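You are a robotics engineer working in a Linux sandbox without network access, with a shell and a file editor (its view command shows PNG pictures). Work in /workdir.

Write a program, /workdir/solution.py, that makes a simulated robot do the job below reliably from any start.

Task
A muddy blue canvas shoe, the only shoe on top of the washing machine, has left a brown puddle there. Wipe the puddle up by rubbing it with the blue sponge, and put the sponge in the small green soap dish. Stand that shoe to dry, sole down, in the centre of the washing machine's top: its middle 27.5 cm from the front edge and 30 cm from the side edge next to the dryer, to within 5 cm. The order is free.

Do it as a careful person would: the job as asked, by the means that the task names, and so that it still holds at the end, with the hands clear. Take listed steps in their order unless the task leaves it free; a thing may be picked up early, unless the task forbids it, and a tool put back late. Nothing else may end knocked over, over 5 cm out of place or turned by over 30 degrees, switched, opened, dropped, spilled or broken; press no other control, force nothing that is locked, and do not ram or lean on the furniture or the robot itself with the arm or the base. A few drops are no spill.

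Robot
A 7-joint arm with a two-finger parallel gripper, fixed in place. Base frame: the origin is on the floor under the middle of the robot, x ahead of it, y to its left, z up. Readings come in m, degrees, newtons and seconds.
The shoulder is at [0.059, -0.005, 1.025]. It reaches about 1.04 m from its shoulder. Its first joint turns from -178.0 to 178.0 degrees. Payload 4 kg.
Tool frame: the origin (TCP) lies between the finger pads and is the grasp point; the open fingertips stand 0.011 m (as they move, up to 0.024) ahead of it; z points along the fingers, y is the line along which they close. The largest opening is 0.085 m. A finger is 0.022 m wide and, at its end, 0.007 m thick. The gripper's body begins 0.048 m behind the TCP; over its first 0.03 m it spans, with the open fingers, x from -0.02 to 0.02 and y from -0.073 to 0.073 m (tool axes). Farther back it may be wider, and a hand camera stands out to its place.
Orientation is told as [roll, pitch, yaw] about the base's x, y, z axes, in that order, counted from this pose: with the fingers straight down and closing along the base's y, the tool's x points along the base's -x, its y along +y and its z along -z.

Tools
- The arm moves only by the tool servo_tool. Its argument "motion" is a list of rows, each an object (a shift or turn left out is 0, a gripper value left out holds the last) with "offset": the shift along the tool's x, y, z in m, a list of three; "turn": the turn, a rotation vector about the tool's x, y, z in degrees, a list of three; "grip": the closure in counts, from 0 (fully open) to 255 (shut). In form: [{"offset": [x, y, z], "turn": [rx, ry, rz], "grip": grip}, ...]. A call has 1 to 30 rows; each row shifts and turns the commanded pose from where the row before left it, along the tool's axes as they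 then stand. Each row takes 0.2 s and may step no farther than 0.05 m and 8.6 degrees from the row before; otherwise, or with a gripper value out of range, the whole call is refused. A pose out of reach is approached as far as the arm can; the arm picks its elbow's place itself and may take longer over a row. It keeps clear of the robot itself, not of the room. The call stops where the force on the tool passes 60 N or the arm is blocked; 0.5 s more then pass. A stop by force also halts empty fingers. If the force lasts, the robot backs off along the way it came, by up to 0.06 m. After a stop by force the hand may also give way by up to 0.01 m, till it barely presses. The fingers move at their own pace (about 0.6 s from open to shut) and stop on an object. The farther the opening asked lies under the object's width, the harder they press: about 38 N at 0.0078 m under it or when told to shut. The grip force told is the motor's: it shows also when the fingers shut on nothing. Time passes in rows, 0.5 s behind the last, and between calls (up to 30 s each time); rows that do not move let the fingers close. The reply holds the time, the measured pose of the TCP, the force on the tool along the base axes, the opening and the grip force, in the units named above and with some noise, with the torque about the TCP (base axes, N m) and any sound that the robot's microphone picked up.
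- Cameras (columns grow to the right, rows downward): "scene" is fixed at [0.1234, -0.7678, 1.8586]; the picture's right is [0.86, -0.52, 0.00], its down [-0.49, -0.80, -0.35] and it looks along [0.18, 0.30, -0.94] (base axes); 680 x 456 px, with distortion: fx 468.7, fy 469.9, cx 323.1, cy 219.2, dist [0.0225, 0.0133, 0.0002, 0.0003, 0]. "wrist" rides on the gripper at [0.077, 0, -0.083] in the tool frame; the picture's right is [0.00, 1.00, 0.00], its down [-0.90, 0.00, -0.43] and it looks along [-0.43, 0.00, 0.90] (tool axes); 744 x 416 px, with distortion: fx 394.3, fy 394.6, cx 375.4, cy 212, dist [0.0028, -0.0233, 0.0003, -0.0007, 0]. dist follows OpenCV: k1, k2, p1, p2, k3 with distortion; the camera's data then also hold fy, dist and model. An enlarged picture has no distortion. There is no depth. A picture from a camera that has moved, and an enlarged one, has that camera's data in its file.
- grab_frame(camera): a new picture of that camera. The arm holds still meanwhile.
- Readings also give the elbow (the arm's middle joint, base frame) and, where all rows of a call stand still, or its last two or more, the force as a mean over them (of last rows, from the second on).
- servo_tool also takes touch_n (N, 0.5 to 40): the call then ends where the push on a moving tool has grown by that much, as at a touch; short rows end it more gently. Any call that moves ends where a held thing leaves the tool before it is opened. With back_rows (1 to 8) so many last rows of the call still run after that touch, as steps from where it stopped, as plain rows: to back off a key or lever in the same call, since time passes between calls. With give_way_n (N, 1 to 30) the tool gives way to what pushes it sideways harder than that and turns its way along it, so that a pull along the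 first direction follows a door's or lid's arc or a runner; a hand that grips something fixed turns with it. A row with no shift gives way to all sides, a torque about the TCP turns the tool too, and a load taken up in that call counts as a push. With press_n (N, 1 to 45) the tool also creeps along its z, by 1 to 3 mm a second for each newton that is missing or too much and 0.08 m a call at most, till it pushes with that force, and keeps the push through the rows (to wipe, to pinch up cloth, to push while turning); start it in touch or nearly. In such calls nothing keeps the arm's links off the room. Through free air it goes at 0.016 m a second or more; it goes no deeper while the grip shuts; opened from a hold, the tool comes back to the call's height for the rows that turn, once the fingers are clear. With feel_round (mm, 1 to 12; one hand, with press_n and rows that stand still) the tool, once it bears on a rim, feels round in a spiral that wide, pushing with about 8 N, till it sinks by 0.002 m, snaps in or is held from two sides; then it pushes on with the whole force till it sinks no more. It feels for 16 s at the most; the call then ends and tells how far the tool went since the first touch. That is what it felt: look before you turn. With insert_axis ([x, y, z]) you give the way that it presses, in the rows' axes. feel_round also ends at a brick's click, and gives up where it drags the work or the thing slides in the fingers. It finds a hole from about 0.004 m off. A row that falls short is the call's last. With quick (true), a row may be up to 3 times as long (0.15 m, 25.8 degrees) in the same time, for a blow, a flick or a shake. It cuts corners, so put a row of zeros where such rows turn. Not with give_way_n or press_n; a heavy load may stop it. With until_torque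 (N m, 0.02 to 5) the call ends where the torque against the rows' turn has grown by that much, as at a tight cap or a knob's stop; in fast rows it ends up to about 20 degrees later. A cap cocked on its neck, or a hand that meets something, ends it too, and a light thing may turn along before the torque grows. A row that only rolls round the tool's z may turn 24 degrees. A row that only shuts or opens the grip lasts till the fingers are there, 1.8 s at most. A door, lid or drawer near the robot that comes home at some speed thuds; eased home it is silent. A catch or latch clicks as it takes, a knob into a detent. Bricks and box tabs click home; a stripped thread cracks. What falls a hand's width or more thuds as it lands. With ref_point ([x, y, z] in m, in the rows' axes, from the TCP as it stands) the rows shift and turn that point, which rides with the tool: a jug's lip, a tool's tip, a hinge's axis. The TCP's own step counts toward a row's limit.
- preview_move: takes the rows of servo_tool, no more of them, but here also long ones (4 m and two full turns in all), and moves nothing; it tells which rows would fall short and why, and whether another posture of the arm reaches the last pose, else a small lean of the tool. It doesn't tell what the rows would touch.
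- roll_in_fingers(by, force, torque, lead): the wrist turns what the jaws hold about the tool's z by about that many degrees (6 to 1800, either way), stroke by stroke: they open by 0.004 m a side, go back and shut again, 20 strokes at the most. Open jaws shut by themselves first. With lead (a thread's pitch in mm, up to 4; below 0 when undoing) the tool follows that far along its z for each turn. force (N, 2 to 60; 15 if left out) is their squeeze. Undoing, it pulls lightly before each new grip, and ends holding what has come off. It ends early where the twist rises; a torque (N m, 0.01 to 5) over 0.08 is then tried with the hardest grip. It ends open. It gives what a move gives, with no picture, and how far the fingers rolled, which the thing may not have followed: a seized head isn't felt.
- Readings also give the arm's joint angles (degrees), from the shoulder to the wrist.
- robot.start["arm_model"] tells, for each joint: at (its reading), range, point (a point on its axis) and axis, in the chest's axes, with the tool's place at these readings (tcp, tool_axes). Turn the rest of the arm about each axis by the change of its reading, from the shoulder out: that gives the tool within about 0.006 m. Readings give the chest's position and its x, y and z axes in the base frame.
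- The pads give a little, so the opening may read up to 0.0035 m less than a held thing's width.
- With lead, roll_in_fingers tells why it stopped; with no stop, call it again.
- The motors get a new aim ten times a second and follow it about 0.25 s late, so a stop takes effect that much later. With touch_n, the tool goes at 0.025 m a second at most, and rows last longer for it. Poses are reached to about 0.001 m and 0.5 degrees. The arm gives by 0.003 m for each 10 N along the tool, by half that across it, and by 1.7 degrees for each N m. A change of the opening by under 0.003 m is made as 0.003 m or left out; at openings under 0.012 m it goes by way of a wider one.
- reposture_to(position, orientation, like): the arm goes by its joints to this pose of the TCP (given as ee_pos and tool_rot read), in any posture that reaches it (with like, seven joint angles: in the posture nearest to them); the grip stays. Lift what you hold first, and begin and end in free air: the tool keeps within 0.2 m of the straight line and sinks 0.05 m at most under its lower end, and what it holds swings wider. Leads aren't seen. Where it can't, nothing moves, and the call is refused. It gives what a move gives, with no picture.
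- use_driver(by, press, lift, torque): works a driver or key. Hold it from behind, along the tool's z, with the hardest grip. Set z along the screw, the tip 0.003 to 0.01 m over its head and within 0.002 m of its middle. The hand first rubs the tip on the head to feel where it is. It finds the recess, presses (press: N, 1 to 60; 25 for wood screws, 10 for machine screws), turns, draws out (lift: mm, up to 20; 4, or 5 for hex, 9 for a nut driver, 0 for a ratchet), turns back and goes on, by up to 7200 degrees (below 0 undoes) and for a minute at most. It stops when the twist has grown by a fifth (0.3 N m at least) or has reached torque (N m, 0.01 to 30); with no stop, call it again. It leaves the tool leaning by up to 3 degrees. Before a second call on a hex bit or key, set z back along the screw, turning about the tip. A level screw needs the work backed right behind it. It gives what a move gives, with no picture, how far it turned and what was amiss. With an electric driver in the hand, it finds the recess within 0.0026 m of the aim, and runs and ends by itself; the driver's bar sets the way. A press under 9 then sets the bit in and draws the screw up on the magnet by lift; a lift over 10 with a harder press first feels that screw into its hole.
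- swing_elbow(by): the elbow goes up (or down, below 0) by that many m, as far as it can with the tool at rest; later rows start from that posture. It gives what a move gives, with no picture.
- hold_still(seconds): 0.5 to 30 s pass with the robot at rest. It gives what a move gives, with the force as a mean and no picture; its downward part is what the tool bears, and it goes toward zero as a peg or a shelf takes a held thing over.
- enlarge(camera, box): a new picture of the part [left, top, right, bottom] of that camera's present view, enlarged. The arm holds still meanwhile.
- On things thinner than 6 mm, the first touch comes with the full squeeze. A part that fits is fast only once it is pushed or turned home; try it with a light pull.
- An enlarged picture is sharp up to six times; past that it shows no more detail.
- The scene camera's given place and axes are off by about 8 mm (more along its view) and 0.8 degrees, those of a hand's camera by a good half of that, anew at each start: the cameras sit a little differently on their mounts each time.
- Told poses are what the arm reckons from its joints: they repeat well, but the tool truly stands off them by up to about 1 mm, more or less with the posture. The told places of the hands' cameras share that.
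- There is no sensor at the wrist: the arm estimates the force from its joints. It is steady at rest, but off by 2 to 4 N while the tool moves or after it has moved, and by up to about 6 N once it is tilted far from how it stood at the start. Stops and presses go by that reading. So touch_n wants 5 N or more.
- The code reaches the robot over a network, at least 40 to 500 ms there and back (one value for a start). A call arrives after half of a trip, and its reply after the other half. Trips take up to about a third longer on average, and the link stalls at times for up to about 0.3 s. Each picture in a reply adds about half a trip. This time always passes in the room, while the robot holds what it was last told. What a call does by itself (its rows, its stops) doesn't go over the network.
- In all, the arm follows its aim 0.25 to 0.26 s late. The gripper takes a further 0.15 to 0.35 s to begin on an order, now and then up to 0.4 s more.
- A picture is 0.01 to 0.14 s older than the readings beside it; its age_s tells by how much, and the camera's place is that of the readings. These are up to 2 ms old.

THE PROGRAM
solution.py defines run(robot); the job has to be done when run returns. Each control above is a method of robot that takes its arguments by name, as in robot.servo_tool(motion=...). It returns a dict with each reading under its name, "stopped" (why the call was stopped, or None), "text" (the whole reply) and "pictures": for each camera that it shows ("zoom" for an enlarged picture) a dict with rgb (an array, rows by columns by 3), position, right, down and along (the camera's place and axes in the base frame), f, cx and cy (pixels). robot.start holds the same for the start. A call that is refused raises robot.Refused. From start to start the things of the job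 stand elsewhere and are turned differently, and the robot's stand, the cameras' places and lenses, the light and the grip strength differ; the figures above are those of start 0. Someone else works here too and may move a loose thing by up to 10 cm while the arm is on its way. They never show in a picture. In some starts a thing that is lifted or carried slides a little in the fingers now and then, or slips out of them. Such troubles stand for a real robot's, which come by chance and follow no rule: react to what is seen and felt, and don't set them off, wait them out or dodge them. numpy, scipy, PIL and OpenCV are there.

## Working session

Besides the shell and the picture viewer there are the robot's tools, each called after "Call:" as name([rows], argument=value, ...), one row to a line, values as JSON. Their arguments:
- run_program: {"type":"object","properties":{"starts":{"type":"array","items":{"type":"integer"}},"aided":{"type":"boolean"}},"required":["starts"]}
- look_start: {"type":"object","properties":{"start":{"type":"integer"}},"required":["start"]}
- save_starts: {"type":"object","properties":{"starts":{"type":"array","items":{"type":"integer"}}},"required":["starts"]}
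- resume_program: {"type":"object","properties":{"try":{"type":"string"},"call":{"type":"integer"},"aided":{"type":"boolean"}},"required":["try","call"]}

Start 0 reads:
time_s: 0.0
ee_pos: [0.4022, -0.1909, 1.145]
tool_rot: [-0.1, 0.0, 0.1]
contact_force: [0.0, 0.0, 0.0]
wrist_torque: [0.0, 0.0, 0.0]
gripper_width: 0.0853
finger_force: 0.0
joint angles: [-7.2, 10.9, 28.5, 77.2, -5.2, 93.1, -145.0]
elbow: [0.1409, -0.0159, 1.4371]
chest position: [-0.0, 0.0001, 1.0247]
chest axes: [[1.0, 0.0004, 0.0], [-0.0004, 1.0, 0.0], [0.0, 0.0, 1.0]]
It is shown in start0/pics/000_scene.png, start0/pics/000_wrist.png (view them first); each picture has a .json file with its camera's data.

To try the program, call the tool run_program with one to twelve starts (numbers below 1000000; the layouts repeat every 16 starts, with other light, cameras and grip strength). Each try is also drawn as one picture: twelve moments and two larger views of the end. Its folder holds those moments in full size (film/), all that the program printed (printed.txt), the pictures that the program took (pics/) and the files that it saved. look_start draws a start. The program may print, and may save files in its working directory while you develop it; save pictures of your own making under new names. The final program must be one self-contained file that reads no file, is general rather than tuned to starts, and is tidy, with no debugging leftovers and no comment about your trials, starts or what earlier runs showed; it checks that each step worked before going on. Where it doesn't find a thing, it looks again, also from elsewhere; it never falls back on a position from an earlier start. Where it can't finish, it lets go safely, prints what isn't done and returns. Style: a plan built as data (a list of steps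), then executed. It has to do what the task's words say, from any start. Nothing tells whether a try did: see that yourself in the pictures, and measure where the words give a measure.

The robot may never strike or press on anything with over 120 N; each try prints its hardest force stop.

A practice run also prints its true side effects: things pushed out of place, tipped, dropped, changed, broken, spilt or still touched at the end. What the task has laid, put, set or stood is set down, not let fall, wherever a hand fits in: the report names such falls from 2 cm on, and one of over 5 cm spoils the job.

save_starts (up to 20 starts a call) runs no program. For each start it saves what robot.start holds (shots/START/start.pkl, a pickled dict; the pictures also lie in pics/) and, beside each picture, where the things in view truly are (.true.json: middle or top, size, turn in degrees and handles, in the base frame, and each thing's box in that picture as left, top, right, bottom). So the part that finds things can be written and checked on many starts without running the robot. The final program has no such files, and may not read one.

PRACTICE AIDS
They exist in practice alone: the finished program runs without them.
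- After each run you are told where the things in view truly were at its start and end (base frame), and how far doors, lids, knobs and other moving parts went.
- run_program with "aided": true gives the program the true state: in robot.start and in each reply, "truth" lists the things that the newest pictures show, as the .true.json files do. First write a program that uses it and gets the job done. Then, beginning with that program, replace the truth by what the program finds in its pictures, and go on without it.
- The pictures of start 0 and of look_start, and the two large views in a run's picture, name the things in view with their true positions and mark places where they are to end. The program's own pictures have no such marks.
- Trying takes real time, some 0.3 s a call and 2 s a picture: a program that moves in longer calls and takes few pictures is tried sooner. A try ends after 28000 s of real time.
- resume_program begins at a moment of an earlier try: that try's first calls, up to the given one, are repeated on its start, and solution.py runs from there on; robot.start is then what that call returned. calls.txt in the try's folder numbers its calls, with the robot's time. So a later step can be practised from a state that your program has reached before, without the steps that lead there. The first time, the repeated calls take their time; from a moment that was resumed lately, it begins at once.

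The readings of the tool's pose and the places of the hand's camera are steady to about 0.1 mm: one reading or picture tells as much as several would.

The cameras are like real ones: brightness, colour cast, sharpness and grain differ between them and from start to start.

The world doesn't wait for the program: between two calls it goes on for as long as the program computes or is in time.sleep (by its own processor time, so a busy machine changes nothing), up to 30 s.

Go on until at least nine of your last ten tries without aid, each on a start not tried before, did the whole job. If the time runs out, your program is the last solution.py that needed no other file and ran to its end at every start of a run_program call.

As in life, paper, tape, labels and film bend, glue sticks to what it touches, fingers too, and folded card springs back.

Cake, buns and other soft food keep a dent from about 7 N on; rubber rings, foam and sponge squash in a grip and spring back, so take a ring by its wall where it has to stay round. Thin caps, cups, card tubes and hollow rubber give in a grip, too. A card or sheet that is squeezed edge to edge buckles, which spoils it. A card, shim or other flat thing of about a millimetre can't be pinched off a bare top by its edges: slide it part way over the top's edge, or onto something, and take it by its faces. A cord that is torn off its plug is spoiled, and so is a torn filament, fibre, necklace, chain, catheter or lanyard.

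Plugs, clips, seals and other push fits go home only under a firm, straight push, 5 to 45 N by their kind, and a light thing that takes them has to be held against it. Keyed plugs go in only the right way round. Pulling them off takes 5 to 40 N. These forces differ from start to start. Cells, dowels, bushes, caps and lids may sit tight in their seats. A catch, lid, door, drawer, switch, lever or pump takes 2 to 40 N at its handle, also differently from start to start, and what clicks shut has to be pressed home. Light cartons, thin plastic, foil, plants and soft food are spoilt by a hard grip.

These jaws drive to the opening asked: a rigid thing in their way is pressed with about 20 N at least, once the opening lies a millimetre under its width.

```bash
cd /workdir; ls -laR . | head -50; cat start0/pics/*.json; python3 -c "import sys,cv2,numpy,scipy;print(sys.version,cv2.__version__,numpy.__version__,scipy.__version__)"; nproc; free -g; pip list 2>/dev/null
```

```text
.:
total 16
drwxr-xr-x  4 agent agent 4096 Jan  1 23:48 .
drwxr-xr-x 22 root  root  4096 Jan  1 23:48 ..
drwxr-xr-x  2 agent agent 4096 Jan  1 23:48 pics
drwxr-xr-x  3 agent agent 4096 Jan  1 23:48 start0

./pics:
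total 8
drwxr-xr-x 2 agent agent 4096 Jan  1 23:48 .
drwxr-xr-x 4 agent agent 4096 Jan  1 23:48 ..

./start0:
total 12
drwxr-xr-x 3 agent agent 4096 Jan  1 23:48 .
drwxr-xr-x 4 agent agent 4096 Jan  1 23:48 ..
drwxr-xr-x 2 agent agent 4096 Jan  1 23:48 pics

./start0/pics:
total 780
drwxr-xr-x 2 agent agent   4096 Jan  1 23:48 .
drwxr-xr-x 3 agent agent   4096 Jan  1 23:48 ..
-rw-r--r-- 1 agent agent    276 Jan  1  1970 000_scene.json
-rw-r--r-- 1 agent agent 440260 Jan  1  1970 000_scene.png
-rw-r--r-- 1 agent agent    277 Jan  1  1970 000_wrist.json
-rw-r--r-- 1 agent agent 337066 Jan  1  1970 000_wrist.png
{"position": [0.1234, -0.7678, 1.8586], "right": [0.8551, -0.5184, 0.0], "down": [-0.4863, -0.8022, -0.3464], "along": [0.1796, 0.2962, -0.9381], "f": 468.7, "cx": 323.1, "cy": 219.2, "fy": 469.9, "dist": [0.0225, 0.0133, 0.0002, 0.0003, 0], "model": "radial", "age_s": 0.021}{"position": [0.3245, -0.1908, 1.2275], "right": [-0.0013, 1.0, -0.0011], "down": [0.9019, 0.0017, 0.4319], "along": [0.4319, -0.0003, -0.9019], "f": 394.3, "cx": 375.4, "cy": 212.0, "fy": 394.6, "dist": [0.0028, -0.0233, 0.0003, -0.0007, 0], "model": "radial", "age_s": 0.021}3.13.15 (main, Aug  5 2026, 12:25:43) [GCC 15.3.0] 4.12.0 2.3.5 1.16.1
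2
               total        used        free      shared  buff/cache   available
Mem:               3           0           3           0           0           3
Swap:              0           0           0
```

View /workdir/start0/pics/000_scene.png

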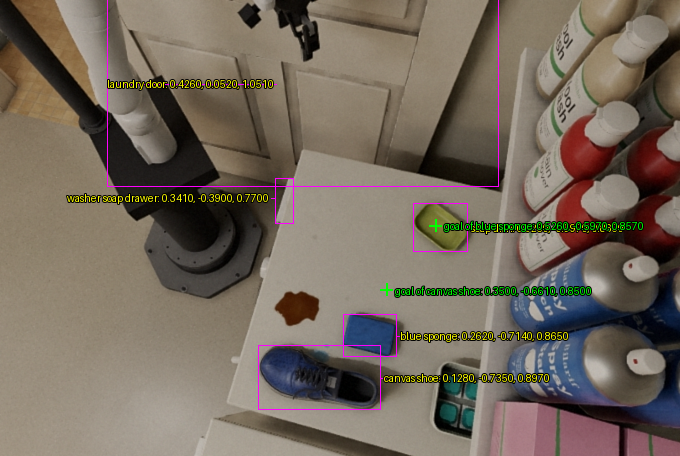

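View /workdir/start0/pics/000_wrist.png

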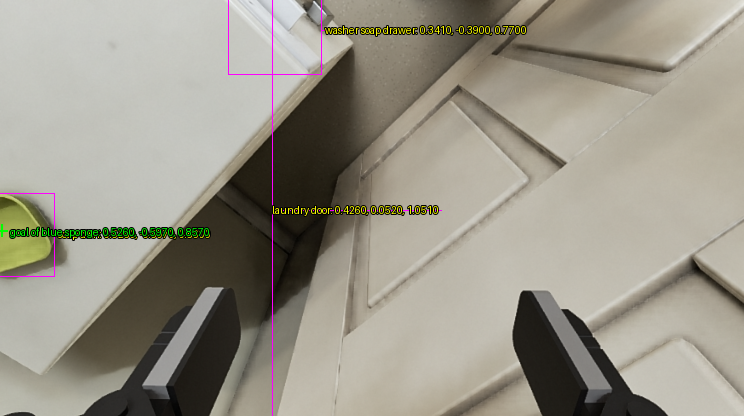

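Call:
save_starts(starts=[0,1,2,3,4,5,6,7,8,9,10,11,12,13,14,15,16,17,18,19])

```text
shots/0: start.pkl, pics/000_scene.true.json, pics/000_wrist.true.json
shots/1: start.pkl, pics/000_scene.true.json, pics/000_wrist.true.json
shots/2: start.pkl, pics/000_scene.true.json, pics/000_wrist.true.json
shots/3: start.pkl, pics/000_scene.true.json, pics/000_wrist.true.json
shots/4: start.pkl, pics/000_scene.true.json, pics/000_wrist.true.json
shots/5: start.pkl, pics/000_scene.true.json, pics/000_wrist.true.json
shots/6: start.pkl, pics/000_scene.true.json, pics/000_wrist.true.json
shots/7: start.pkl, pics/000_scene.true.json, pics/000_wrist.true.json
shots/8: start.pkl, pics/000_scene.true.json, pics/000_wrist.true.json
shots/9: start.pkl, pics/000_scene.true.json, pics/000_wrist.true.json
shots/10: start.pkl, pics/000_scene.true.json, pics/000_wrist.true.json
shots/11: start.pkl, pics/000_scene.true.json, pics/000_wrist.true.json
shots/12: start.pkl, pics/000_scene.true.json, pics/000_wrist.true.json
shots/13: start.pkl, pics/000_scene.true.json, pics/000_wrist.true.json
shots/14: start.pkl, pics/000_scene.true.json, pics/000_wrist.true.json
shots/15: start.pkl, pics/000_scene.true.json, pics/000_wrist.true.json
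shots/16: start.pkl, pics/000_scene.true.json, pics/000_wrist.true.json
shots/17: start.pkl, pics/000_scene.true.json, pics/000_wrist.true.json
shots/18: start.pkl, pics/000_scene.true.json, pics/000_wrist.true.json
shots/19: start.pkl, pics/000_scene.true.json, pics/000_wrist.true.json
```

```bash
cd /workdir; ls shots/0 shots/0/pics; cat shots/0/pics/*.true.json; python3 -c "
import pickle,pprint,numpy as np
d=pickle.load(open('shots/0/start.pkl','rb'))
for k,v in d.items():
    if k=='pictures':
        for c,p in v.items(): print(c,{a:(b if a!='rgb' else b.shape) for a,b in p.items()})
    else: print(k); pprint.pprint(v)
"
python3 -c "
import cv2,numpy as np
for part in range(4):
    ims=[]
    for s in range(part*4,part*4+4):
        im=cv2.imread(f'shots/{s}/pics/000_scene.png'); 
        im=cv2.resize(im,(680,456)) if im.shape[:2]!=(456,680) else im
        cv2.putText(im,str(s),(10,30),0,1,(0,0,255),2); ims.append(im)
    cv2.imwrite(f'pics/m{part}.png',np.vstack([np.hstack(ims[:2]),np.hstack(ims[2:])]))
"
```

```text
shots/0:
pics
start.pkl

shots/0/pics:
000_scene.json
000_scene.png
000_scene.true.json
000_wrist.json
000_wrist.png
000_wrist.true.json
{"time_s": 0.0, "things": [{"name": "blue sponge", "centre": [0.262, -0.714, 0.865], "corners": [[0.317, -0.726, 0.863], [0.249, -0.659, 0.867], [0.207, -0.702, 0.867], [0.274, -0.769, 0.867]], "top_z": 0.88, "box": [343, 314, 396, 356]}, {"name": "soap dish", "centre": [0.526, -0.597, 0.86], "size": [0.115, 0.08, 0.02], "yaw": 108.0, "tilt": 0, "foot_top_z": [0.85, 0.87], "box": [413, 203, 467, 251]}, {"name": "canvas shoe", "centre": [0.128, -0.735, 0.897], "size": [0.251, 0.094, 0.094], "yaw": 135.0, "tilt": 0, "foot_top_z": [0.85, 0.944], "box": [258, 345, 380, 409]}, {"name": "washer top", "top": [0.35, -0.661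, 0.85], "size": [0.58, 0.53], "yaw": -135.0}, {"name": "laundry door", "centre": [0.426, 0.052, 1.051], "handles": [[0.08, 0.328, 1.0], [0.15, 0.398, 1.0]], "moves": "slides", "axis": [0.71, -0.71, 0.0], "now": 0.89, "shut_open": [0.0, 0.895], "box": [107, -22, 498, 186]}, {"name": "washer soap drawer", "centre": [0.341, -0.39, 0.77], "handles": [[0.27, -0.312, 0.751]], "moves": "slides", "axis": [-0.71, 0.71, 0.0], "now": 0.0, "shut_open": [0.0, 0.2], "box": [275, 178, 293, 223]}]}{"time_s": 0.0, "things": [{"name": "blue sponge", "centre": [0.262, -0.714, 0.865], "corners": [[0.317, -0.726, 0.863], [0.249, -0.659, 0.867], [0.207, -0.702, 0.867], [0.274, -0.769, 0.867]], "top_z": 0.88}, {"name": "soap dish", "centre": [0.526, -0.597, 0.86], "size": [0.115, 0.08, 0.02], "yaw": 108.0, "tilt": 0, "foot_top_z": [0.85, 0.87], "box": [-13, 193, 54, 276]}, {"name": "canvas shoe", "centre": [0.128, -0.735, 0.897], "size": [0.251, 0.094, 0.094], "yaw": 135.0, "tilt": 0, "foot_top_z": [0.85, 0.944]}, {"name": "washer top", "top": [0.35, -0.661, 0.85], "size": [0.58, 0.53], "yaw": -135.0}, {"name": "laundry door", "centre": [0.426, 0.052, 1.051], "handles": [[0.08, 0.328, 1.0], [0.15, 0.398, 1.0]], "moves": "slides", "axis": [0.71, -0.71, 0.0], "now": 0.89, "shut_open": [0.0, 0.895], "box": [272, -9, 755, 433]}, {"name": "washer soap drawer", "centre": [0.341, -0.39, 0.77], "handles": [[0.27, -0.312, 0.751]], "moves": "slides", "axis": [-0.71, 0.71, 0.0], "now": 0.0, "shut_open": [0.0, 0.2], "box": [228, -9, 321, 74]}]}stopped
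None
text
('time_s: 0.0\n'
 'ee_pos: [0.4022, -0.1909, 1.145]\n'
 'tool_rot: [-0.1, 0.0, 0.1]\n'
 'contact_force: [0.0, 0.0, 0.0]\n'
 'wrist_torque: [0.0, 0.0, 0.0]\n'
 'gripper_width: 0.0853\n'
 'finger_force: 0.0\n'
 'joint angles: [-7.2, 10.9, 28.5, 77.2, -5.2, 93.1, -145.0]\n'
 'elbow: [0.1409, -0.0159, 1.4371]\n'
 'chest position: [-0.0, 0.0001, 1.0247]\n'
 'chest axes: [[1.0, 0.0004, 0.0], [-0.0004, 1.0, 0.0], [0.0, 0.0, 1.0]]')
time_s
0.0
ee_pos
[0.4022, -0.1909, 1.145]
tool_rot
[-0.1, 0.0, 0.1]
contact_force
[0.0, 0.0, 0.0]
wrist_torque
[0.0, 0.0, 0.0]
gripper_width
0.0853
finger_force
0.0
joint angles
[-7.2, 10.9, 28.5, 77.2, -5.2, 93.1, -145.0]
elbow
[0.1409, -0.0159, 1.4371]
chest position
[-0.0, 0.0001, 1.0247]
chest axes
[[1.0, 0.0004, 0.0], [-0.0004, 1.0, 0.0], [0.0, 0.0, 1.0]]
scene {'position': array([ 0.1234, -0.7678,  1.8586]), 'right': array([ 0.8551, -0.5184,  0.    ]), 'down': array([-0.4863, -0.8022, -0.3464]), 'along': array([ 0.1796,  0.2962, -0.9381]), 'f': 468.7, 'cx': 323.1, 'cy': 219.2, 'fy': 469.9, 'dist': array([0.0225, 0.0133, 0.0002, 0.0003, 0.    ]), 'model': 'radial', 'age_s': 0.021, 'rgb': (456, 680, 3)}
wrist {'position': array([ 0.3245, -0.1908,  1.2275]), 'right': array([-0.0013,  1.    , -0.0011]), 'down': array([0.9019, 0.0017, 0.4319]), 'along': array([ 4.319e-01, -3.000e-04, -9.019e-01]), 'f': 394.3, 'cx': 375.4, 'cy': 212.0, 'fy': 394.6, 'dist': array([ 0.0028, -0.0233,  0.0003, -0.0007,  0.    ]), 'model': 'radial', 'age_s': 0.021, 'rgb': (416, 744, 3)}
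arm_model
{'at': [-7.17, 10.9, 28.54, 77.15, -5.16, 93.15, -144.97],
 'axis': [[0.0, 0.0, 1.0],
          [0.1248, 0.9922, 0.0],
          [-0.1877, 0.0236, -0.9819],
          [0.5751, 0.813, -0.0904],
          [-0.818, 0.5724, -0.0563],
          [0.5733, 0.8193, -0.0005],
          [-0.0009, 0.0013, 1.0]],
 'point': [[0.06, 0.0, -0.1284],
           [0.0593, -0.0053, 0.0],
           [0.098, -0.0166, 0.2066],
           [0.1412, -0.0164, 0.4126],
           [0.3153, -0.1305, 0.4238],
           [0.4021, -0.191, 0.4297],
           [0.4023, -0.1911, 0.2623]],
 'range': [[-175.0, 175.0],
           [-126.0, 126.0],
           [-175.0, 175.0],
           [2.0, 145.0],
           [-175.0, 175.0],
           [-117.0, 117.0],
           [-175.0, 175.0]],
 'slides': [False, False, False, False, False, False, False],
 'tcp': [0.4025, -0.1913, 0.1202],
 'tool_axes': [[-1.0, -0.0007, -0.0009],
               [-0.0007, 1.0, -0.0013],
               [0.0009, -0.0013, -1.0]]}
```

View /workdir/pics/m0.png

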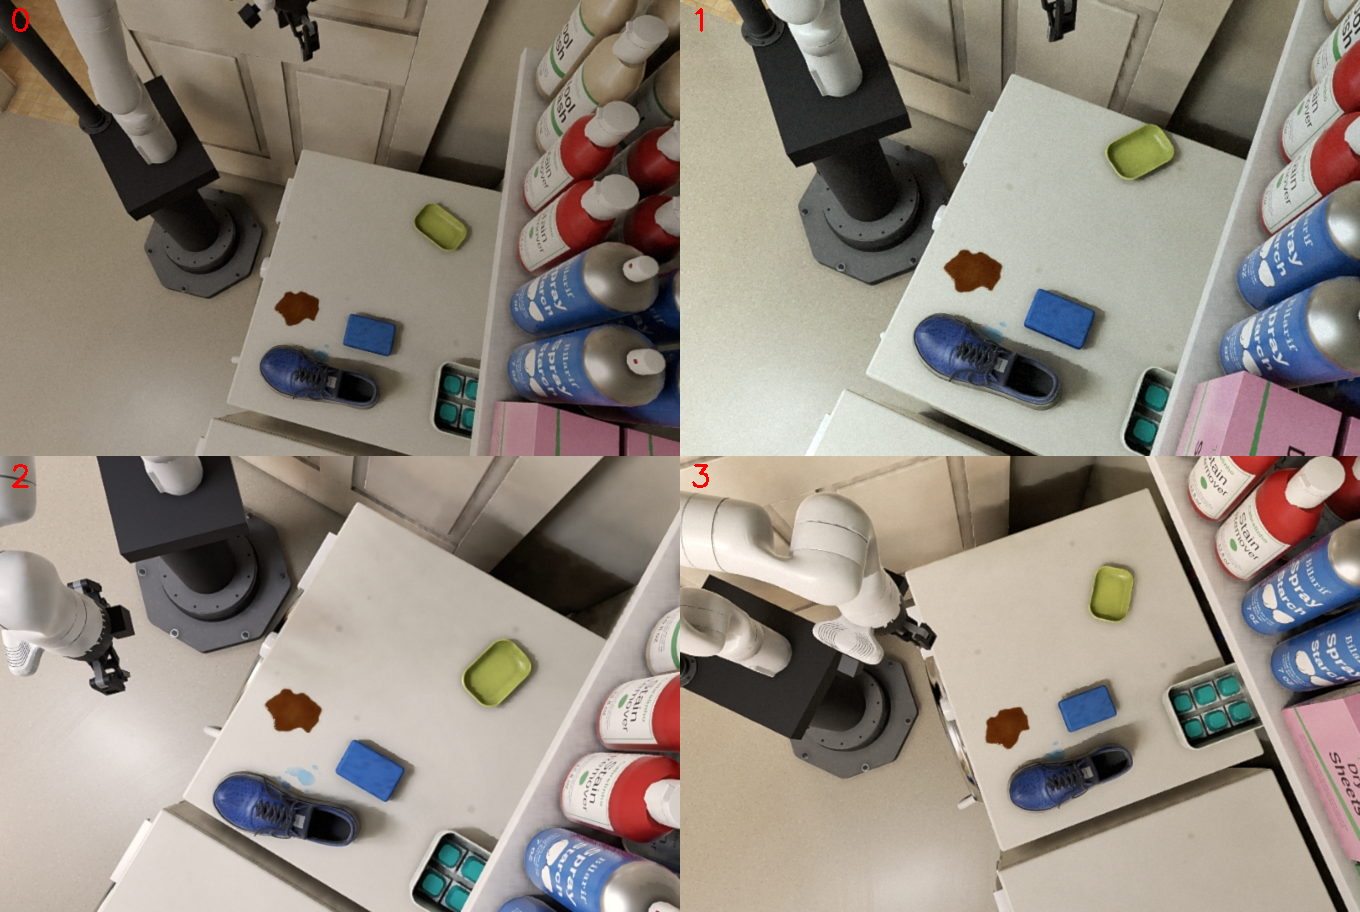

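View /workdir/pics/m1.png

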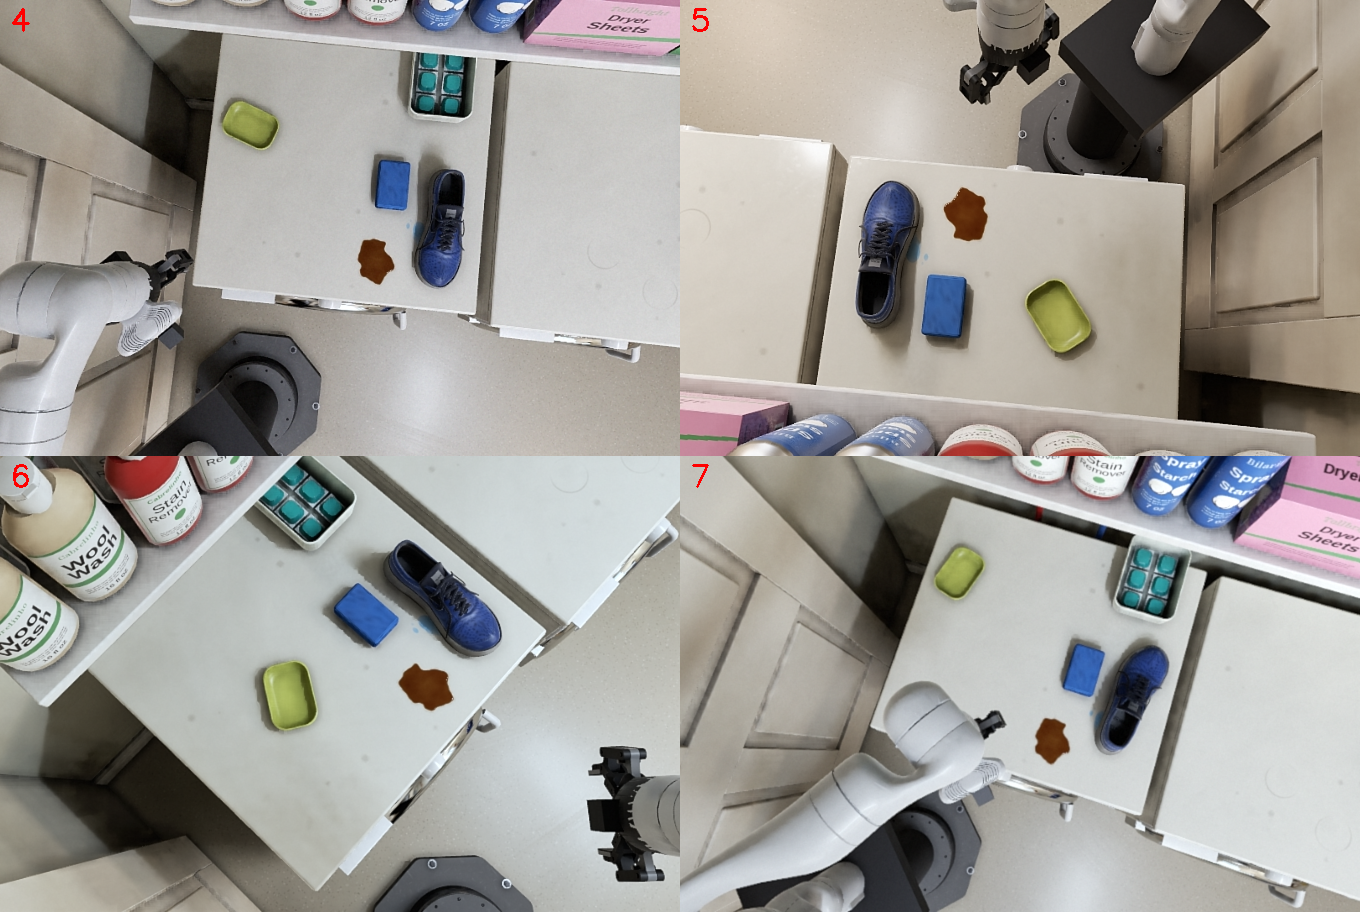

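View /workdir/pics/m2.png

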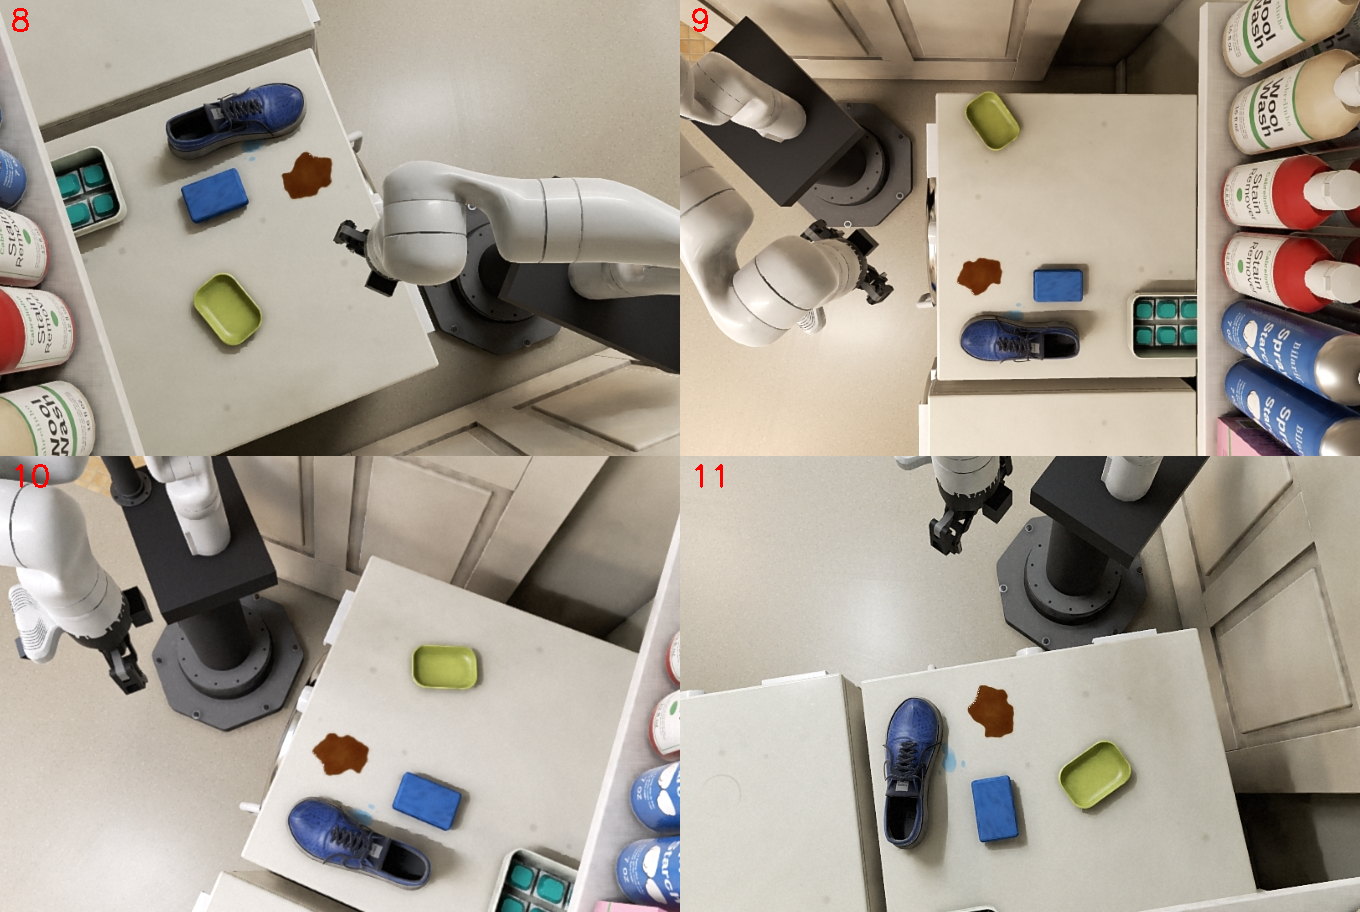

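View /workdir/pics/m3.png

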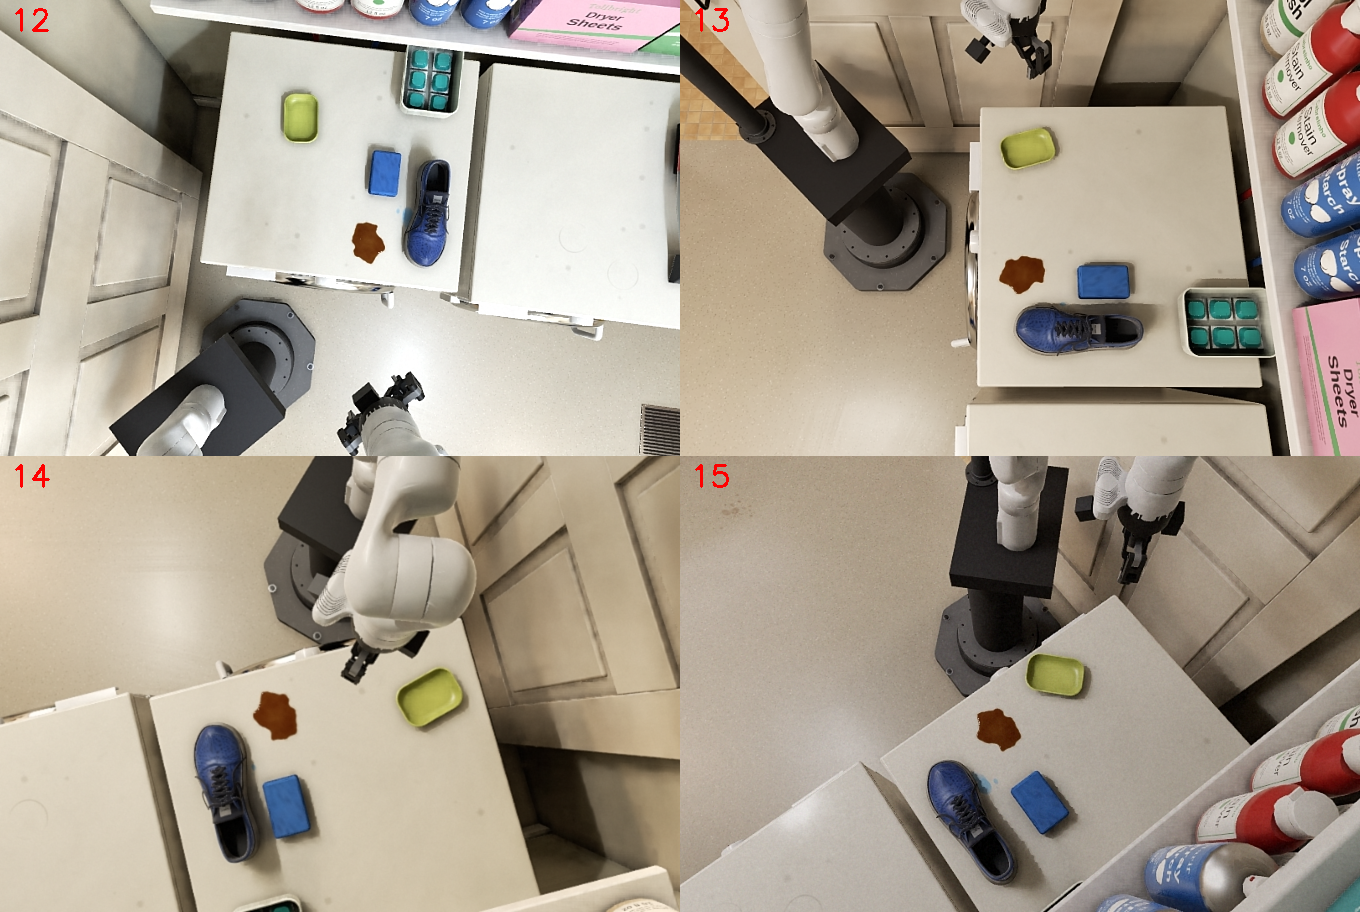

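```bash
cd /workdir; cat > tab.py <<'E'
import json,pickle,numpy as np,sys,glob,os
np.set_printoptions(precision=3,suppress=True,linewidth=200)
for s in sorted(int(os.path.basename(p)) for p in glob.glob('shots/*')):
    d=pickle.load(open(f'shots/{s}/start.pkl','rb'))
    T={t['name']:t for t in json.load(open(f'shots/{s}/pics/000_scene.true.json'))['things']}
    w=T['washer top']; a=np.radians(w['yaw']); c=np.array(w['top'][:2])
    R=np.array([[np.cos(a),np.sin(a)],[-np.sin(a),np.cos(a)]])
    f=lambda p:R@(np.array(p[:2])-c)
    sp=T['blue sponge']; co=np.array(sp['corners']) if 'corners' in sp else None
    print(s,'wash',w['top'],w['size'],w['yaw'],'base',f([0,0]),'chestz',d['chest position'][2],'ee',f(d['ee_pos']),d['ee_pos'][2],d['tool_rot'],'cam',f(d['scene']['position']),d['scene']['position'][2].round(2),d['scene']['rgb'].shape,d['scene']['f'],d['wrist']['rgb'].shape,d['wrist']['f'])
    print('    shoe',f(T['canvas shoe']['centre']),(T['canvas shoe']['yaw']-w['yaw']+180)%360-180,T['canvas shoe']['size'],'sponge',f(sp['centre']),sp['top_z'],'dish',f(T['soap dish']['centre']),(T['soap dish']['yaw']-w['yaw']+180)%360-180,T['soap dish']['size'], [k for k in T if k not in('washer top','blue sponge','soap dish','canvas shoe')])
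    print('    q',d['joint angles'], 'door', f(T['laundry door']['centre']) if 'laundry door' in T else None)
E
python3 tab.py
```

```text
Traceback (most recent call last):
  File "/workdir/tab.py", line 10, in <module>
    print(s,'wash',w['top'],w['size'],w['yaw'],'base',f([0,0]),'chestz',d['chest position'][2],'ee',f(d['ee_pos']),d['ee_pos'][2],d['tool_rot'],'cam',f(d['scene']['position']),d['scene']['position'][2].round(2),d['scene']['rgb'].shape,d['scene']['f'],d['wrist']['rgb'].shape,d['wrist']['f'])
                                                                                                                                                        ~^^^^^^^^^
KeyError: 'scene'
```

Call:
look_start(start=7)

```text
time_s: 0.0
ee_pos: [0.1953, -0.3995, 1.1084]
tool_rot: [0.0, 0.0, 0.0]
contact_force: [0.0, 0.0, 0.0]
wrist_torque: [0.0, 0.0, 0.0]
gripper_width: 0.0851
finger_force: 0.1
joint angles: [-57.2, 14.9, 19.7, 78.2, -5.0, 87.7, -103.5]
elbow: [0.1149, -0.096, 1.4311]
chest position: [0.0001, -0.0, 1.0247]
chest axes: [[1.0, 0.0004, 0.0], [-0.0004, 1.0, 0.0], [0.0, 0.0, 1.0]]
pictures: runs/002_start7/pics/000_scene.png, runs/002_start7/pics/000_wrist.png
```

```bash
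cd /workdir; sed -i "s/d\['scene'\]/d['pictures']['scene']/g; s/d\['wrist'\]/d['pictures']['wrist']/g" tab.py; python3 tab.py
```

```text
0 wash [0.35, -0.661, 0.85] [0.58, 0.53] -135.0 base [-0.22  -0.715] chestz 1.0247 ee [-0.369 -0.295] 1.145 [-0.1, 0.0, 0.1] cam [ 0.236 -0.085] 1.86 (456, 680, 3) 468.7 (416, 744, 3) 394.3
    shoe [ 0.209 -0.105] -90.0 [0.251, 0.094, 0.094] sponge [ 0.1   -0.025] 0.88 dish [-0.17   0.079] -117.0 [0.115, 0.08, 0.02] ['laundry door', 'washer soap drawer']
    q [-7.2, 10.9, 28.5, 77.2, -5.2, 93.1, -145.0] door [-0.558 -0.45 ]
1 wash [0.35, -0.59, 0.85] [0.58, 0.53] -135.0 base [-0.17  -0.665] chestz 1.0248 ee [-0.242 -0.211] 1.1343 [0.0, 0.0, 0.0] cam [ 0.303 -0.038] 1.87 (456, 680, 3) 627.0 (416, 744, 3) 394.3
    shoe [ 0.21  -0.104] -90.0 [0.251, 0.094, 0.094] sponge [ 0.1   -0.025] 0.88 dish [-0.229 -0.003] -38.0 [0.115, 0.08, 0.02] ['washer soap drawer', 'laundry door', 'wool wash', 'washer program dial', 'stain remover']
    q [-24.3, 13.7, 22.8, 75.3, -5.2, 92.0, -133.7] door [-0.558 -0.45 ]
2 wash [0.35, -0.59, 0.85] [0.58, 0.53] -135.0 base [-0.17  -0.665] chestz 1.0248 ee [ 0.127 -0.433] 1.0665 [0.0, 0.0, 0.1] cam [ 0.091 -0.107] 1.93 (456, 680, 3) 627.0 (416, 744, 3) 394.3
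    shoe [ 0.229 -0.11 ] -73.0 [0.251, 0.094, 0.094] sponge [ 0.1   -0.025] 0.88 dish [-0.148  0.079] 164.0 [0.115, 0.08, 0.02] ['washer power button', 'washer program dial', 'washer start button']
    q [-105.7, 11.0, 0.6, 90.3, -0.1, 78.7, -73.7] door None
3 wash [0.315, -0.626, 0.85] [0.58, 0.53] -135.0 base [-0.22  -0.665] chestz 1.025 ee [-0.107 -0.306] 1.1052 [0.0, 0.0, -0.1] cam [ 0.141 -0.219] 1.9 (456, 680, 3) 528.1 (416, 744, 3) 394.3
    shoe [ 0.21  -0.105] -90.0 [0.251, 0.094, 0.094] sponge [ 0.1   -0.025] 0.88 dish [-0.101  0.105] 148.0 [0.115, 0.08, 0.02] ['washer program dial', 'washer soap drawer']
    q [-69.9, 5.3, 1.6, 90.0, -0.2, 84.7, -108.6] door None
4 wash [0.35, -0.661, 0.85] [0.58, 0.53] -135.0 base [-0.22  -0.715] chestz 1.0248 ee [-0.283 -0.259] 1.1156 [0.0, 0.1, 0.0] cam [-0.029 -0.192] 1.92 (456, 680, 3) 506.1 (416, 744, 3) 394.3
    shoe [ 0.209 -0.105] -90.0 [0.251, 0.094, 0.094] sponge [ 0.1   -0.025] 0.88 dish [-0.211  0.071] -20.0 [0.115, 0.08, 0.02] ['laundry door', 'washer soap drawer', 'washer program dial']
    q [-24.1, 13.9, 24.7, 78.5, -5.7, 88.8, -131.7] door [-0.558 -0.45 ]
5 wash [0.28, -0.59, 0.85] [0.58, 0.53] -135.0 base [-0.219 -0.615] chestz 1.0248 ee [ 0.021 -0.325] 1.1326 [0.0, 0.0, 0.1] cam [-0.006  0.031] 1.92 (456, 680, 3) 627.0 (416, 744, 3) 394.3
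    shoe [ 0.211 -0.105] -90.0 [0.251, 0.094, 0.094] sponge [ 0.1   -0.025] 0.88 dish [-0.089 -0.027] 127.0 [0.115, 0.08, 0.02] ['washer program dial', 'washer power button', 'washer soap drawer']
    q [-94.0, 8.3, 0.0, 81.5, 0.0, 90.2, -86.0] door None
6 wash [0.35, -0.661, 0.85] [0.58, 0.53] -135.0 base [-0.22  -0.715] chestz 1.0247 ee [ 0.038 -0.441] 1.1508 [-0.2, 0.1, 0.2] cam [-0.18  -0.196] 1.91 (456, 680, 3) 627.0 (416, 744, 3) 394.3
    shoe [ 0.209 -0.105] -90.0 [0.251, 0.094, 0.094] sponge [ 0.1   -0.025] 0.88 dish [-0.093 -0.025] -124.0 [0.115, 0.08, 0.02] ['washer program dial', 'washer power button']
    q [-75.7, 8.9, 27.0, 78.3, -4.0, 93.5, -77.8] door None
7 wash [0.315, -0.626, 0.85] [0.58, 0.53] -135.0 base [-0.22  -0.665] chestz 1.0247 ee [-0.076 -0.245] 1.1084 [0.0, 0.0, 0.0] cam [ 0.005 -0.247] 1.91 (456, 680, 3) 496.6 (416, 744, 3) 394.3
    shoe [ 0.211 -0.054] 81.0 [0.251, 0.094, 0.094] sponge [ 0.1   -0.025] 0.88 dish [-0.22   0.098] -106.0 [0.115, 0.08, 0.02] ['washer program dial', 'washer soap drawer']
    q [-57.2, 14.9, 19.7, 78.2, -5.0, 87.7, -103.5] door None
8 wash [0.315, -0.626, 0.85] [0.58, 0.53] -135.0 base [-0.22  -0.665] chestz 1.0246 ee [-0.114 -0.23 ] 1.075 [0.0, 0.0, 0.1] cam [-0.162 -0.121] 1.91 (456, 680, 3) 627.0 (416, 744, 3) 394.3
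    shoe [ 0.21  -0.105] -90.0 [0.251, 0.094, 0.094] sponge [ 0.1   -0.025] 0.88 dish [-0.087  0.018] 19.0 [0.115, 0.08, 0.02] ['washer soap drawer', 'washer program dial']
    q [-64.7, 15.0, 1.5, 83.6, -0.4, 81.4, -113.8] door None
9 wash [0.315, -0.626, 0.85] [0.58, 0.53] -135.0 base [-0.22  -0.665] chestz 1.025 ee [ 0.016 -0.373] 1.1129 [0.0, 0.0, 0.0] cam [-0.058 -0.183] 1.9 (456, 680, 3) 498.4 (416, 744, 3) 394.3
    shoe [ 0.21  -0.105] -90.0 [0.251, 0.094, 0.094] sponge [ 0.1   -0.025] 0.88 dish [-0.238 -0.161] -144.0 [0.115, 0.08, 0.02] ['washer program dial', 'washer power button', 'washer start button', 'washer soap drawer']
    q [-91.2, 8.2, 2.5, 85.3, -0.4, 86.5, -86.2] door None
10 wash [0.315, -0.626, 0.85] [0.58, 0.53] -135.0 base [-0.22  -0.665] chestz 1.0248 ee [ 0.111 -0.487] 1.147 [0.0, 0.0, 0.1] cam [ 0.264 -0.149] 1.91 (456, 680, 3) 627.0 (416, 744, 3) 394.3
    shoe [ 0.21  -0.105] -90.0 [0.251, 0.094, 0.094] sponge [ 0.1   -0.025] 0.88 dish [-0.132 -0.076] 111.0 [0.115, 0.08, 0.02] ['washer program dial', 'washer power button']
    q [-95.7, 11.6, 25.5, 75.7, -5.0, 93.7, -59.5] door None
11 wash [0.315, -0.626, 0.85] [0.58, 0.53] -135.0 base [-0.22  -0.665] chestz 1.0247 ee [ 0.062 -0.416] 1.1178 [0.0, 0.0, 0.0] cam [ 0.075 -0.041] 1.92 (456, 680, 3) 627.0 (416, 744, 3) 394.3
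    shoe [ 0.23  -0.107] -102.0 [0.251, 0.094, 0.094] sponge [ 0.1   -0.025] 0.88 dish [-0.072 -0.054] -154.0 [0.115, 0.08, 0.02] ['washer program dial', 'washer power button', 'washer start button']
    q [-101.1, 9.6, 1.8, 82.7, -0.3, 87.7, -77.0] door None
12 wash [0.315, -0.626, 0.85] [0.58, 0.53] -135.0 base [-0.22  -0.665] chestz 1.0247 ee [ 0.09  -0.451] 1.145 [0.0, 0.0, 0.1] cam [-0.035 -0.225] 1.93 (456, 680, 3) 464.9 (416, 744, 3) 394.3
    shoe [ 0.21  -0.105] -90.0 [0.251, 0.094, 0.094] sponge [ 0.1   -0.025] 0.88 dish [-0.107  0.08 ] -84.0 [0.115, 0.08, 0.02] ['washer program dial', 'washer power button']
    q [-90.7, 10.7, 23.8, 77.1, -4.3, 93.1, -66.1] door None
13 wash [0.315, -0.626, 0.85] [0.58, 0.53] -135.0 base [-0.22  -0.665] chestz 1.025 ee [-0.258 -0.207] 1.1115 [0.0, 0.0, 0.0] cam [ 0.242 -0.21 ] 1.88 (456, 680, 3) 509.8 (416, 744, 3) 394.3
    shoe [ 0.194 -0.081] -91.0 [0.251, 0.094, 0.094] sponge [ 0.1   -0.025] 0.88 dish [-0.189 -0.173] 106.0 [0.115, 0.08, 0.02] ['washer soap drawer', 'laundry door', 'washer program dial', 'wool wash']
    q [-28.1, 14.2, 23.9, 78.9, -5.7, 88.1, -128.4] door [-0.558 -0.45 ]
14 wash [0.315, -0.555, 0.85] [0.58, 0.53] -135.0 base [-0.17  -0.615] chestz 1.0248 ee [-0.094 -0.246] 1.1404 [-0.1, -0.1, 0.0] cam [ 0.011 -0.145] 1.92 (456, 680, 3) 584.6 (416, 744, 3) 394.3
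    shoe [ 0.194 -0.077] -89.0 [0.251, 0.094, 0.094] sponge [ 0.1   -0.025] 0.88 dish [-0.197 -0.149] -165.0 [0.115, 0.08, 0.02] ['washer program dial', 'washer soap drawer']
    q [-63.5, 4.3, 1.8, 84.7, -0.1, 90.9, -114.7] door None
15 wash [0.279, -0.59, 0.85] [0.58, 0.53] -135.0 base [-0.22  -0.614] chestz 1.025 ee [-0.223 -0.238] 1.1345 [0.0, 0.0, 0.0] cam [0.211 0.024] 1.9 (456, 680, 3) 537.7 (416, 744, 3) 394.3
    shoe [ 0.222 -0.072] -91.0 [0.251, 0.094, 0.094] sponge [ 0.1   -0.025] 0.88 dish [-0.077 -0.204] 134.0 [0.115, 0.08, 0.02] ['washer soap drawer', 'laundry door', 'washer program dial']
    q [-49.7, 2.9, 2.4, 87.3, -0.1, 89.8, -127.9] door [-0.559 -0.45 ]
16 wash [0.35, -0.661, 0.85] [0.58, 0.53] -135.0 base [-0.22  -0.715] chestz 1.0247 ee [-0.214 -0.338] 1.1459 [0.0, 0.0, 0.1] cam [-0.163 -0.195] 1.9 (456, 680, 3) 627.0 (416, 744, 3) 394.3
    shoe [ 0.21  -0.105] -90.0 [0.251, 0.094, 0.094] sponge [ 0.1   -0.025] 0.88 dish [-0.17   0.079] -117.0 [0.115, 0.08, 0.02] ['laundry door', 'washer soap drawer', 'washer program dial']
    q [-53.3, 3.2, 0.1, 84.9, 0.0, 91.9, -126.5] door [-0.558 -0.45 ]
17 wash [0.35, -0.59, 0.85] [0.58, 0.53] -135.0 base [-0.17  -0.665] chestz 1.0247 ee [-0.108 -0.209] 1.0966 [0.1, 0.1, 0.0] cam [ 0.053 -0.055] 1.92 (456, 680, 3) 620.7 (416, 744, 3) 394.3
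    shoe [ 0.21  -0.104] -90.0 [0.251, 0.094, 0.094] sponge [ 0.1   -0.025] 0.88 dish [-0.229 -0.003] -38.0 [0.115, 0.08, 0.02] ['washer soap drawer', 'washer program dial', 'stain remover']
    q [-40.4, 16.1, 26.4, 79.4, -7.1, 86.3, -113.7] door None
18 wash [0.35, -0.59, 0.85] [0.58, 0.53] -135.0 base [-0.17  -0.665] chestz 1.0246 ee [-0.073 -0.301] 1.1088 [0.0, 0.0, 0.0] cam [ 0.361 -0.057] 1.86 (456, 680, 3) 618.6 (416, 744, 3) 394.3
    shoe [ 0.229 -0.11 ] -73.0 [0.251, 0.094, 0.094] sponge [ 0.1   -0.025] 0.88 dish [-0.148  0.079] 164.0 [0.115, 0.08, 0.02] ['washer program dial', 'washer soap drawer']
    q [-67.0, 4.9, 1.8, 89.8, -0.2, 85.3, -111.2] door None
19 wash [0.315, -0.626, 0.85] [0.58, 0.53] -135.0 base [-0.22  -0.665] chestz 1.0246 ee [-0.073 -0.319] 1.0938 [0.0, 0.0, 0.1] cam [ 0.068 -0.144] 1.92 (456, 680, 3) 587.9 (416, 744, 3) 394.3
    shoe [ 0.21  -0.105] -90.0 [0.251, 0.094, 0.094] sponge [ 0.1   -0.025] 0.88 dish [-0.101  0.105] 148.0 [0.115, 0.08, 0.02] ['washer program dial', 'washer soap drawer']
    q [-76.9, 6.3, 0.3, 90.9, 0.0, 82.8, -102.7] door None
```

View /workdir/runs/002_start7/pics/000_wrist.png

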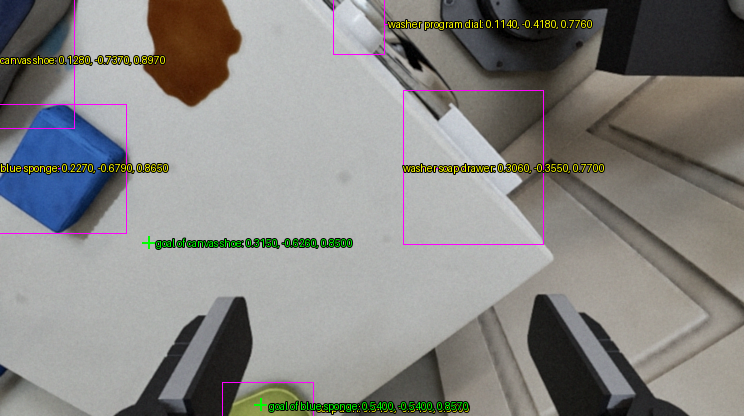

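```bash
cd /workdir; cat > dev.py <<'E'
import json,pickle,numpy as np,cv2,glob,os
np.set_printoptions(precision=4,suppress=True,linewidth=200)
def load(s):
    d=pickle.load(open(f'shots/{s}/start.pkl','rb'))
    T={t['name']:t for t in json.load(open(f'shots/{s}/pics/000_scene.true.json'))['things']}
    return d,T
def wframe(T):
    w=T['washer top']; a=np.radians(w['yaw']); c=np.array(w['top'])
    R=np.array([[np.cos(a),-np.sin(a),0],[np.sin(a),np.cos(a),0],[0,0,1]])
    return c*[1,1,0],R
def Km(p): return np.array([[p['f'],0,p['cx']],[0,p.get('fy',p['f']),p['cy']],[0,0,1.]])
def Rm(p): return np.array([p['right'],p['down'],p['along']],float)
def ray(p,uv):
    n=cv2.undistortPoints(np.array(uv,float).reshape(-1,1,2),Km(p),np.array(p.get('dist',np.zeros(5)),float)).reshape(-1,2)
    return np.c_[n,np.ones(len(n))]@Rm(p)
def proj(p,X):
    Y=(np.array(X,float).reshape(-1,3)-p['position'])@Rm(p).T
    return cv2.projectPoints(Y,np.zeros(3),np.zeros(3),Km(p),np.array(p.get('dist',np.zeros(5)),float))[0].reshape(-1,2)
def loadpic(path):
    p=json.load(open(path[:-4]+'.json')); p={k:(np.array(v) if isinstance(v,list) else v) for k,v in p.items()}
    p['rgb']=cv2.imread(path)[:,:,::-1].copy(); return p
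E
cat > shelf.py <<'E'
from dev import *
# pixels on the shelf's upper front edge
obs={0:[(522,50),(474,440)],1:[(612,10),(490,440)],4:[(135,22),(670,72)],9:[(518,20),(517,440)],13:[(523,10),(604,440)],12:[(155,12),(670,72)],6:[(45,248),(275,5)],8:[(5,30),(143,445)],5:[(5,372),(630,436)],7:[(175,5),(670,138)]}
A=[];b=[]
for s,px in obs.items():
    d,T=load(s); c,R=wframe(T); p=d['pictures']['scene']
    o=(p['position']-c)@R
    for r in ray(p,px)@R:
        # line along u at (v,z)
        A.append([r[2],-r[1]]); b.append(r[2]*o[1]-r[1]*o[2])
A=np.array(A);b=np.array(b);x=np.linalg.lstsq(A,b,rcond=None)[0];print(x,A@x-b)
E
python3 shelf.py
cat > solution.py <<'E'
import numpy as np
def run(robot):
    print([k for k in robot.start], dir(robot))
    print(robot.start.get('truth'))
    r=robot.enlarge(camera='scene',box=[0,0,340,228])
    r=robot.enlarge(camera='scene',box=[0,100,200,260])
    r=robot.enlarge(camera='scene',box=[200,290,380,410])
    r=robot.preview_move(motion=[{'offset':[0,-0.5,0]}])
    print(r)
    r=robot.servo_tool(motion=[{'offset':[0,0,-0.01]}])
    print({k:v for k,v in r.items() if k!='pictures'}, r['pictures'].keys())
    r=robot.hold_still(seconds=0.5)
    print({k:v for k,v in r.items() if k!='pictures'}, r['pictures'].keys())
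    r=robot.grab_frame(camera='wrist')
    print({k:v for k,v in r.items() if k!='pictures'}, r['pictures'].keys())
E
```

```text
[0.0862 1.2699] [ 0.0059  0.0072 -0.0046  0.0104  0.0032  0.0063  0.0033  0.0047 -0.015   0.0127  0.0023  0.0051 -0.0128  0.0041  0.0028 -0.0046 -0.0029 -0.0053 -0.0224 -0.0049]
```

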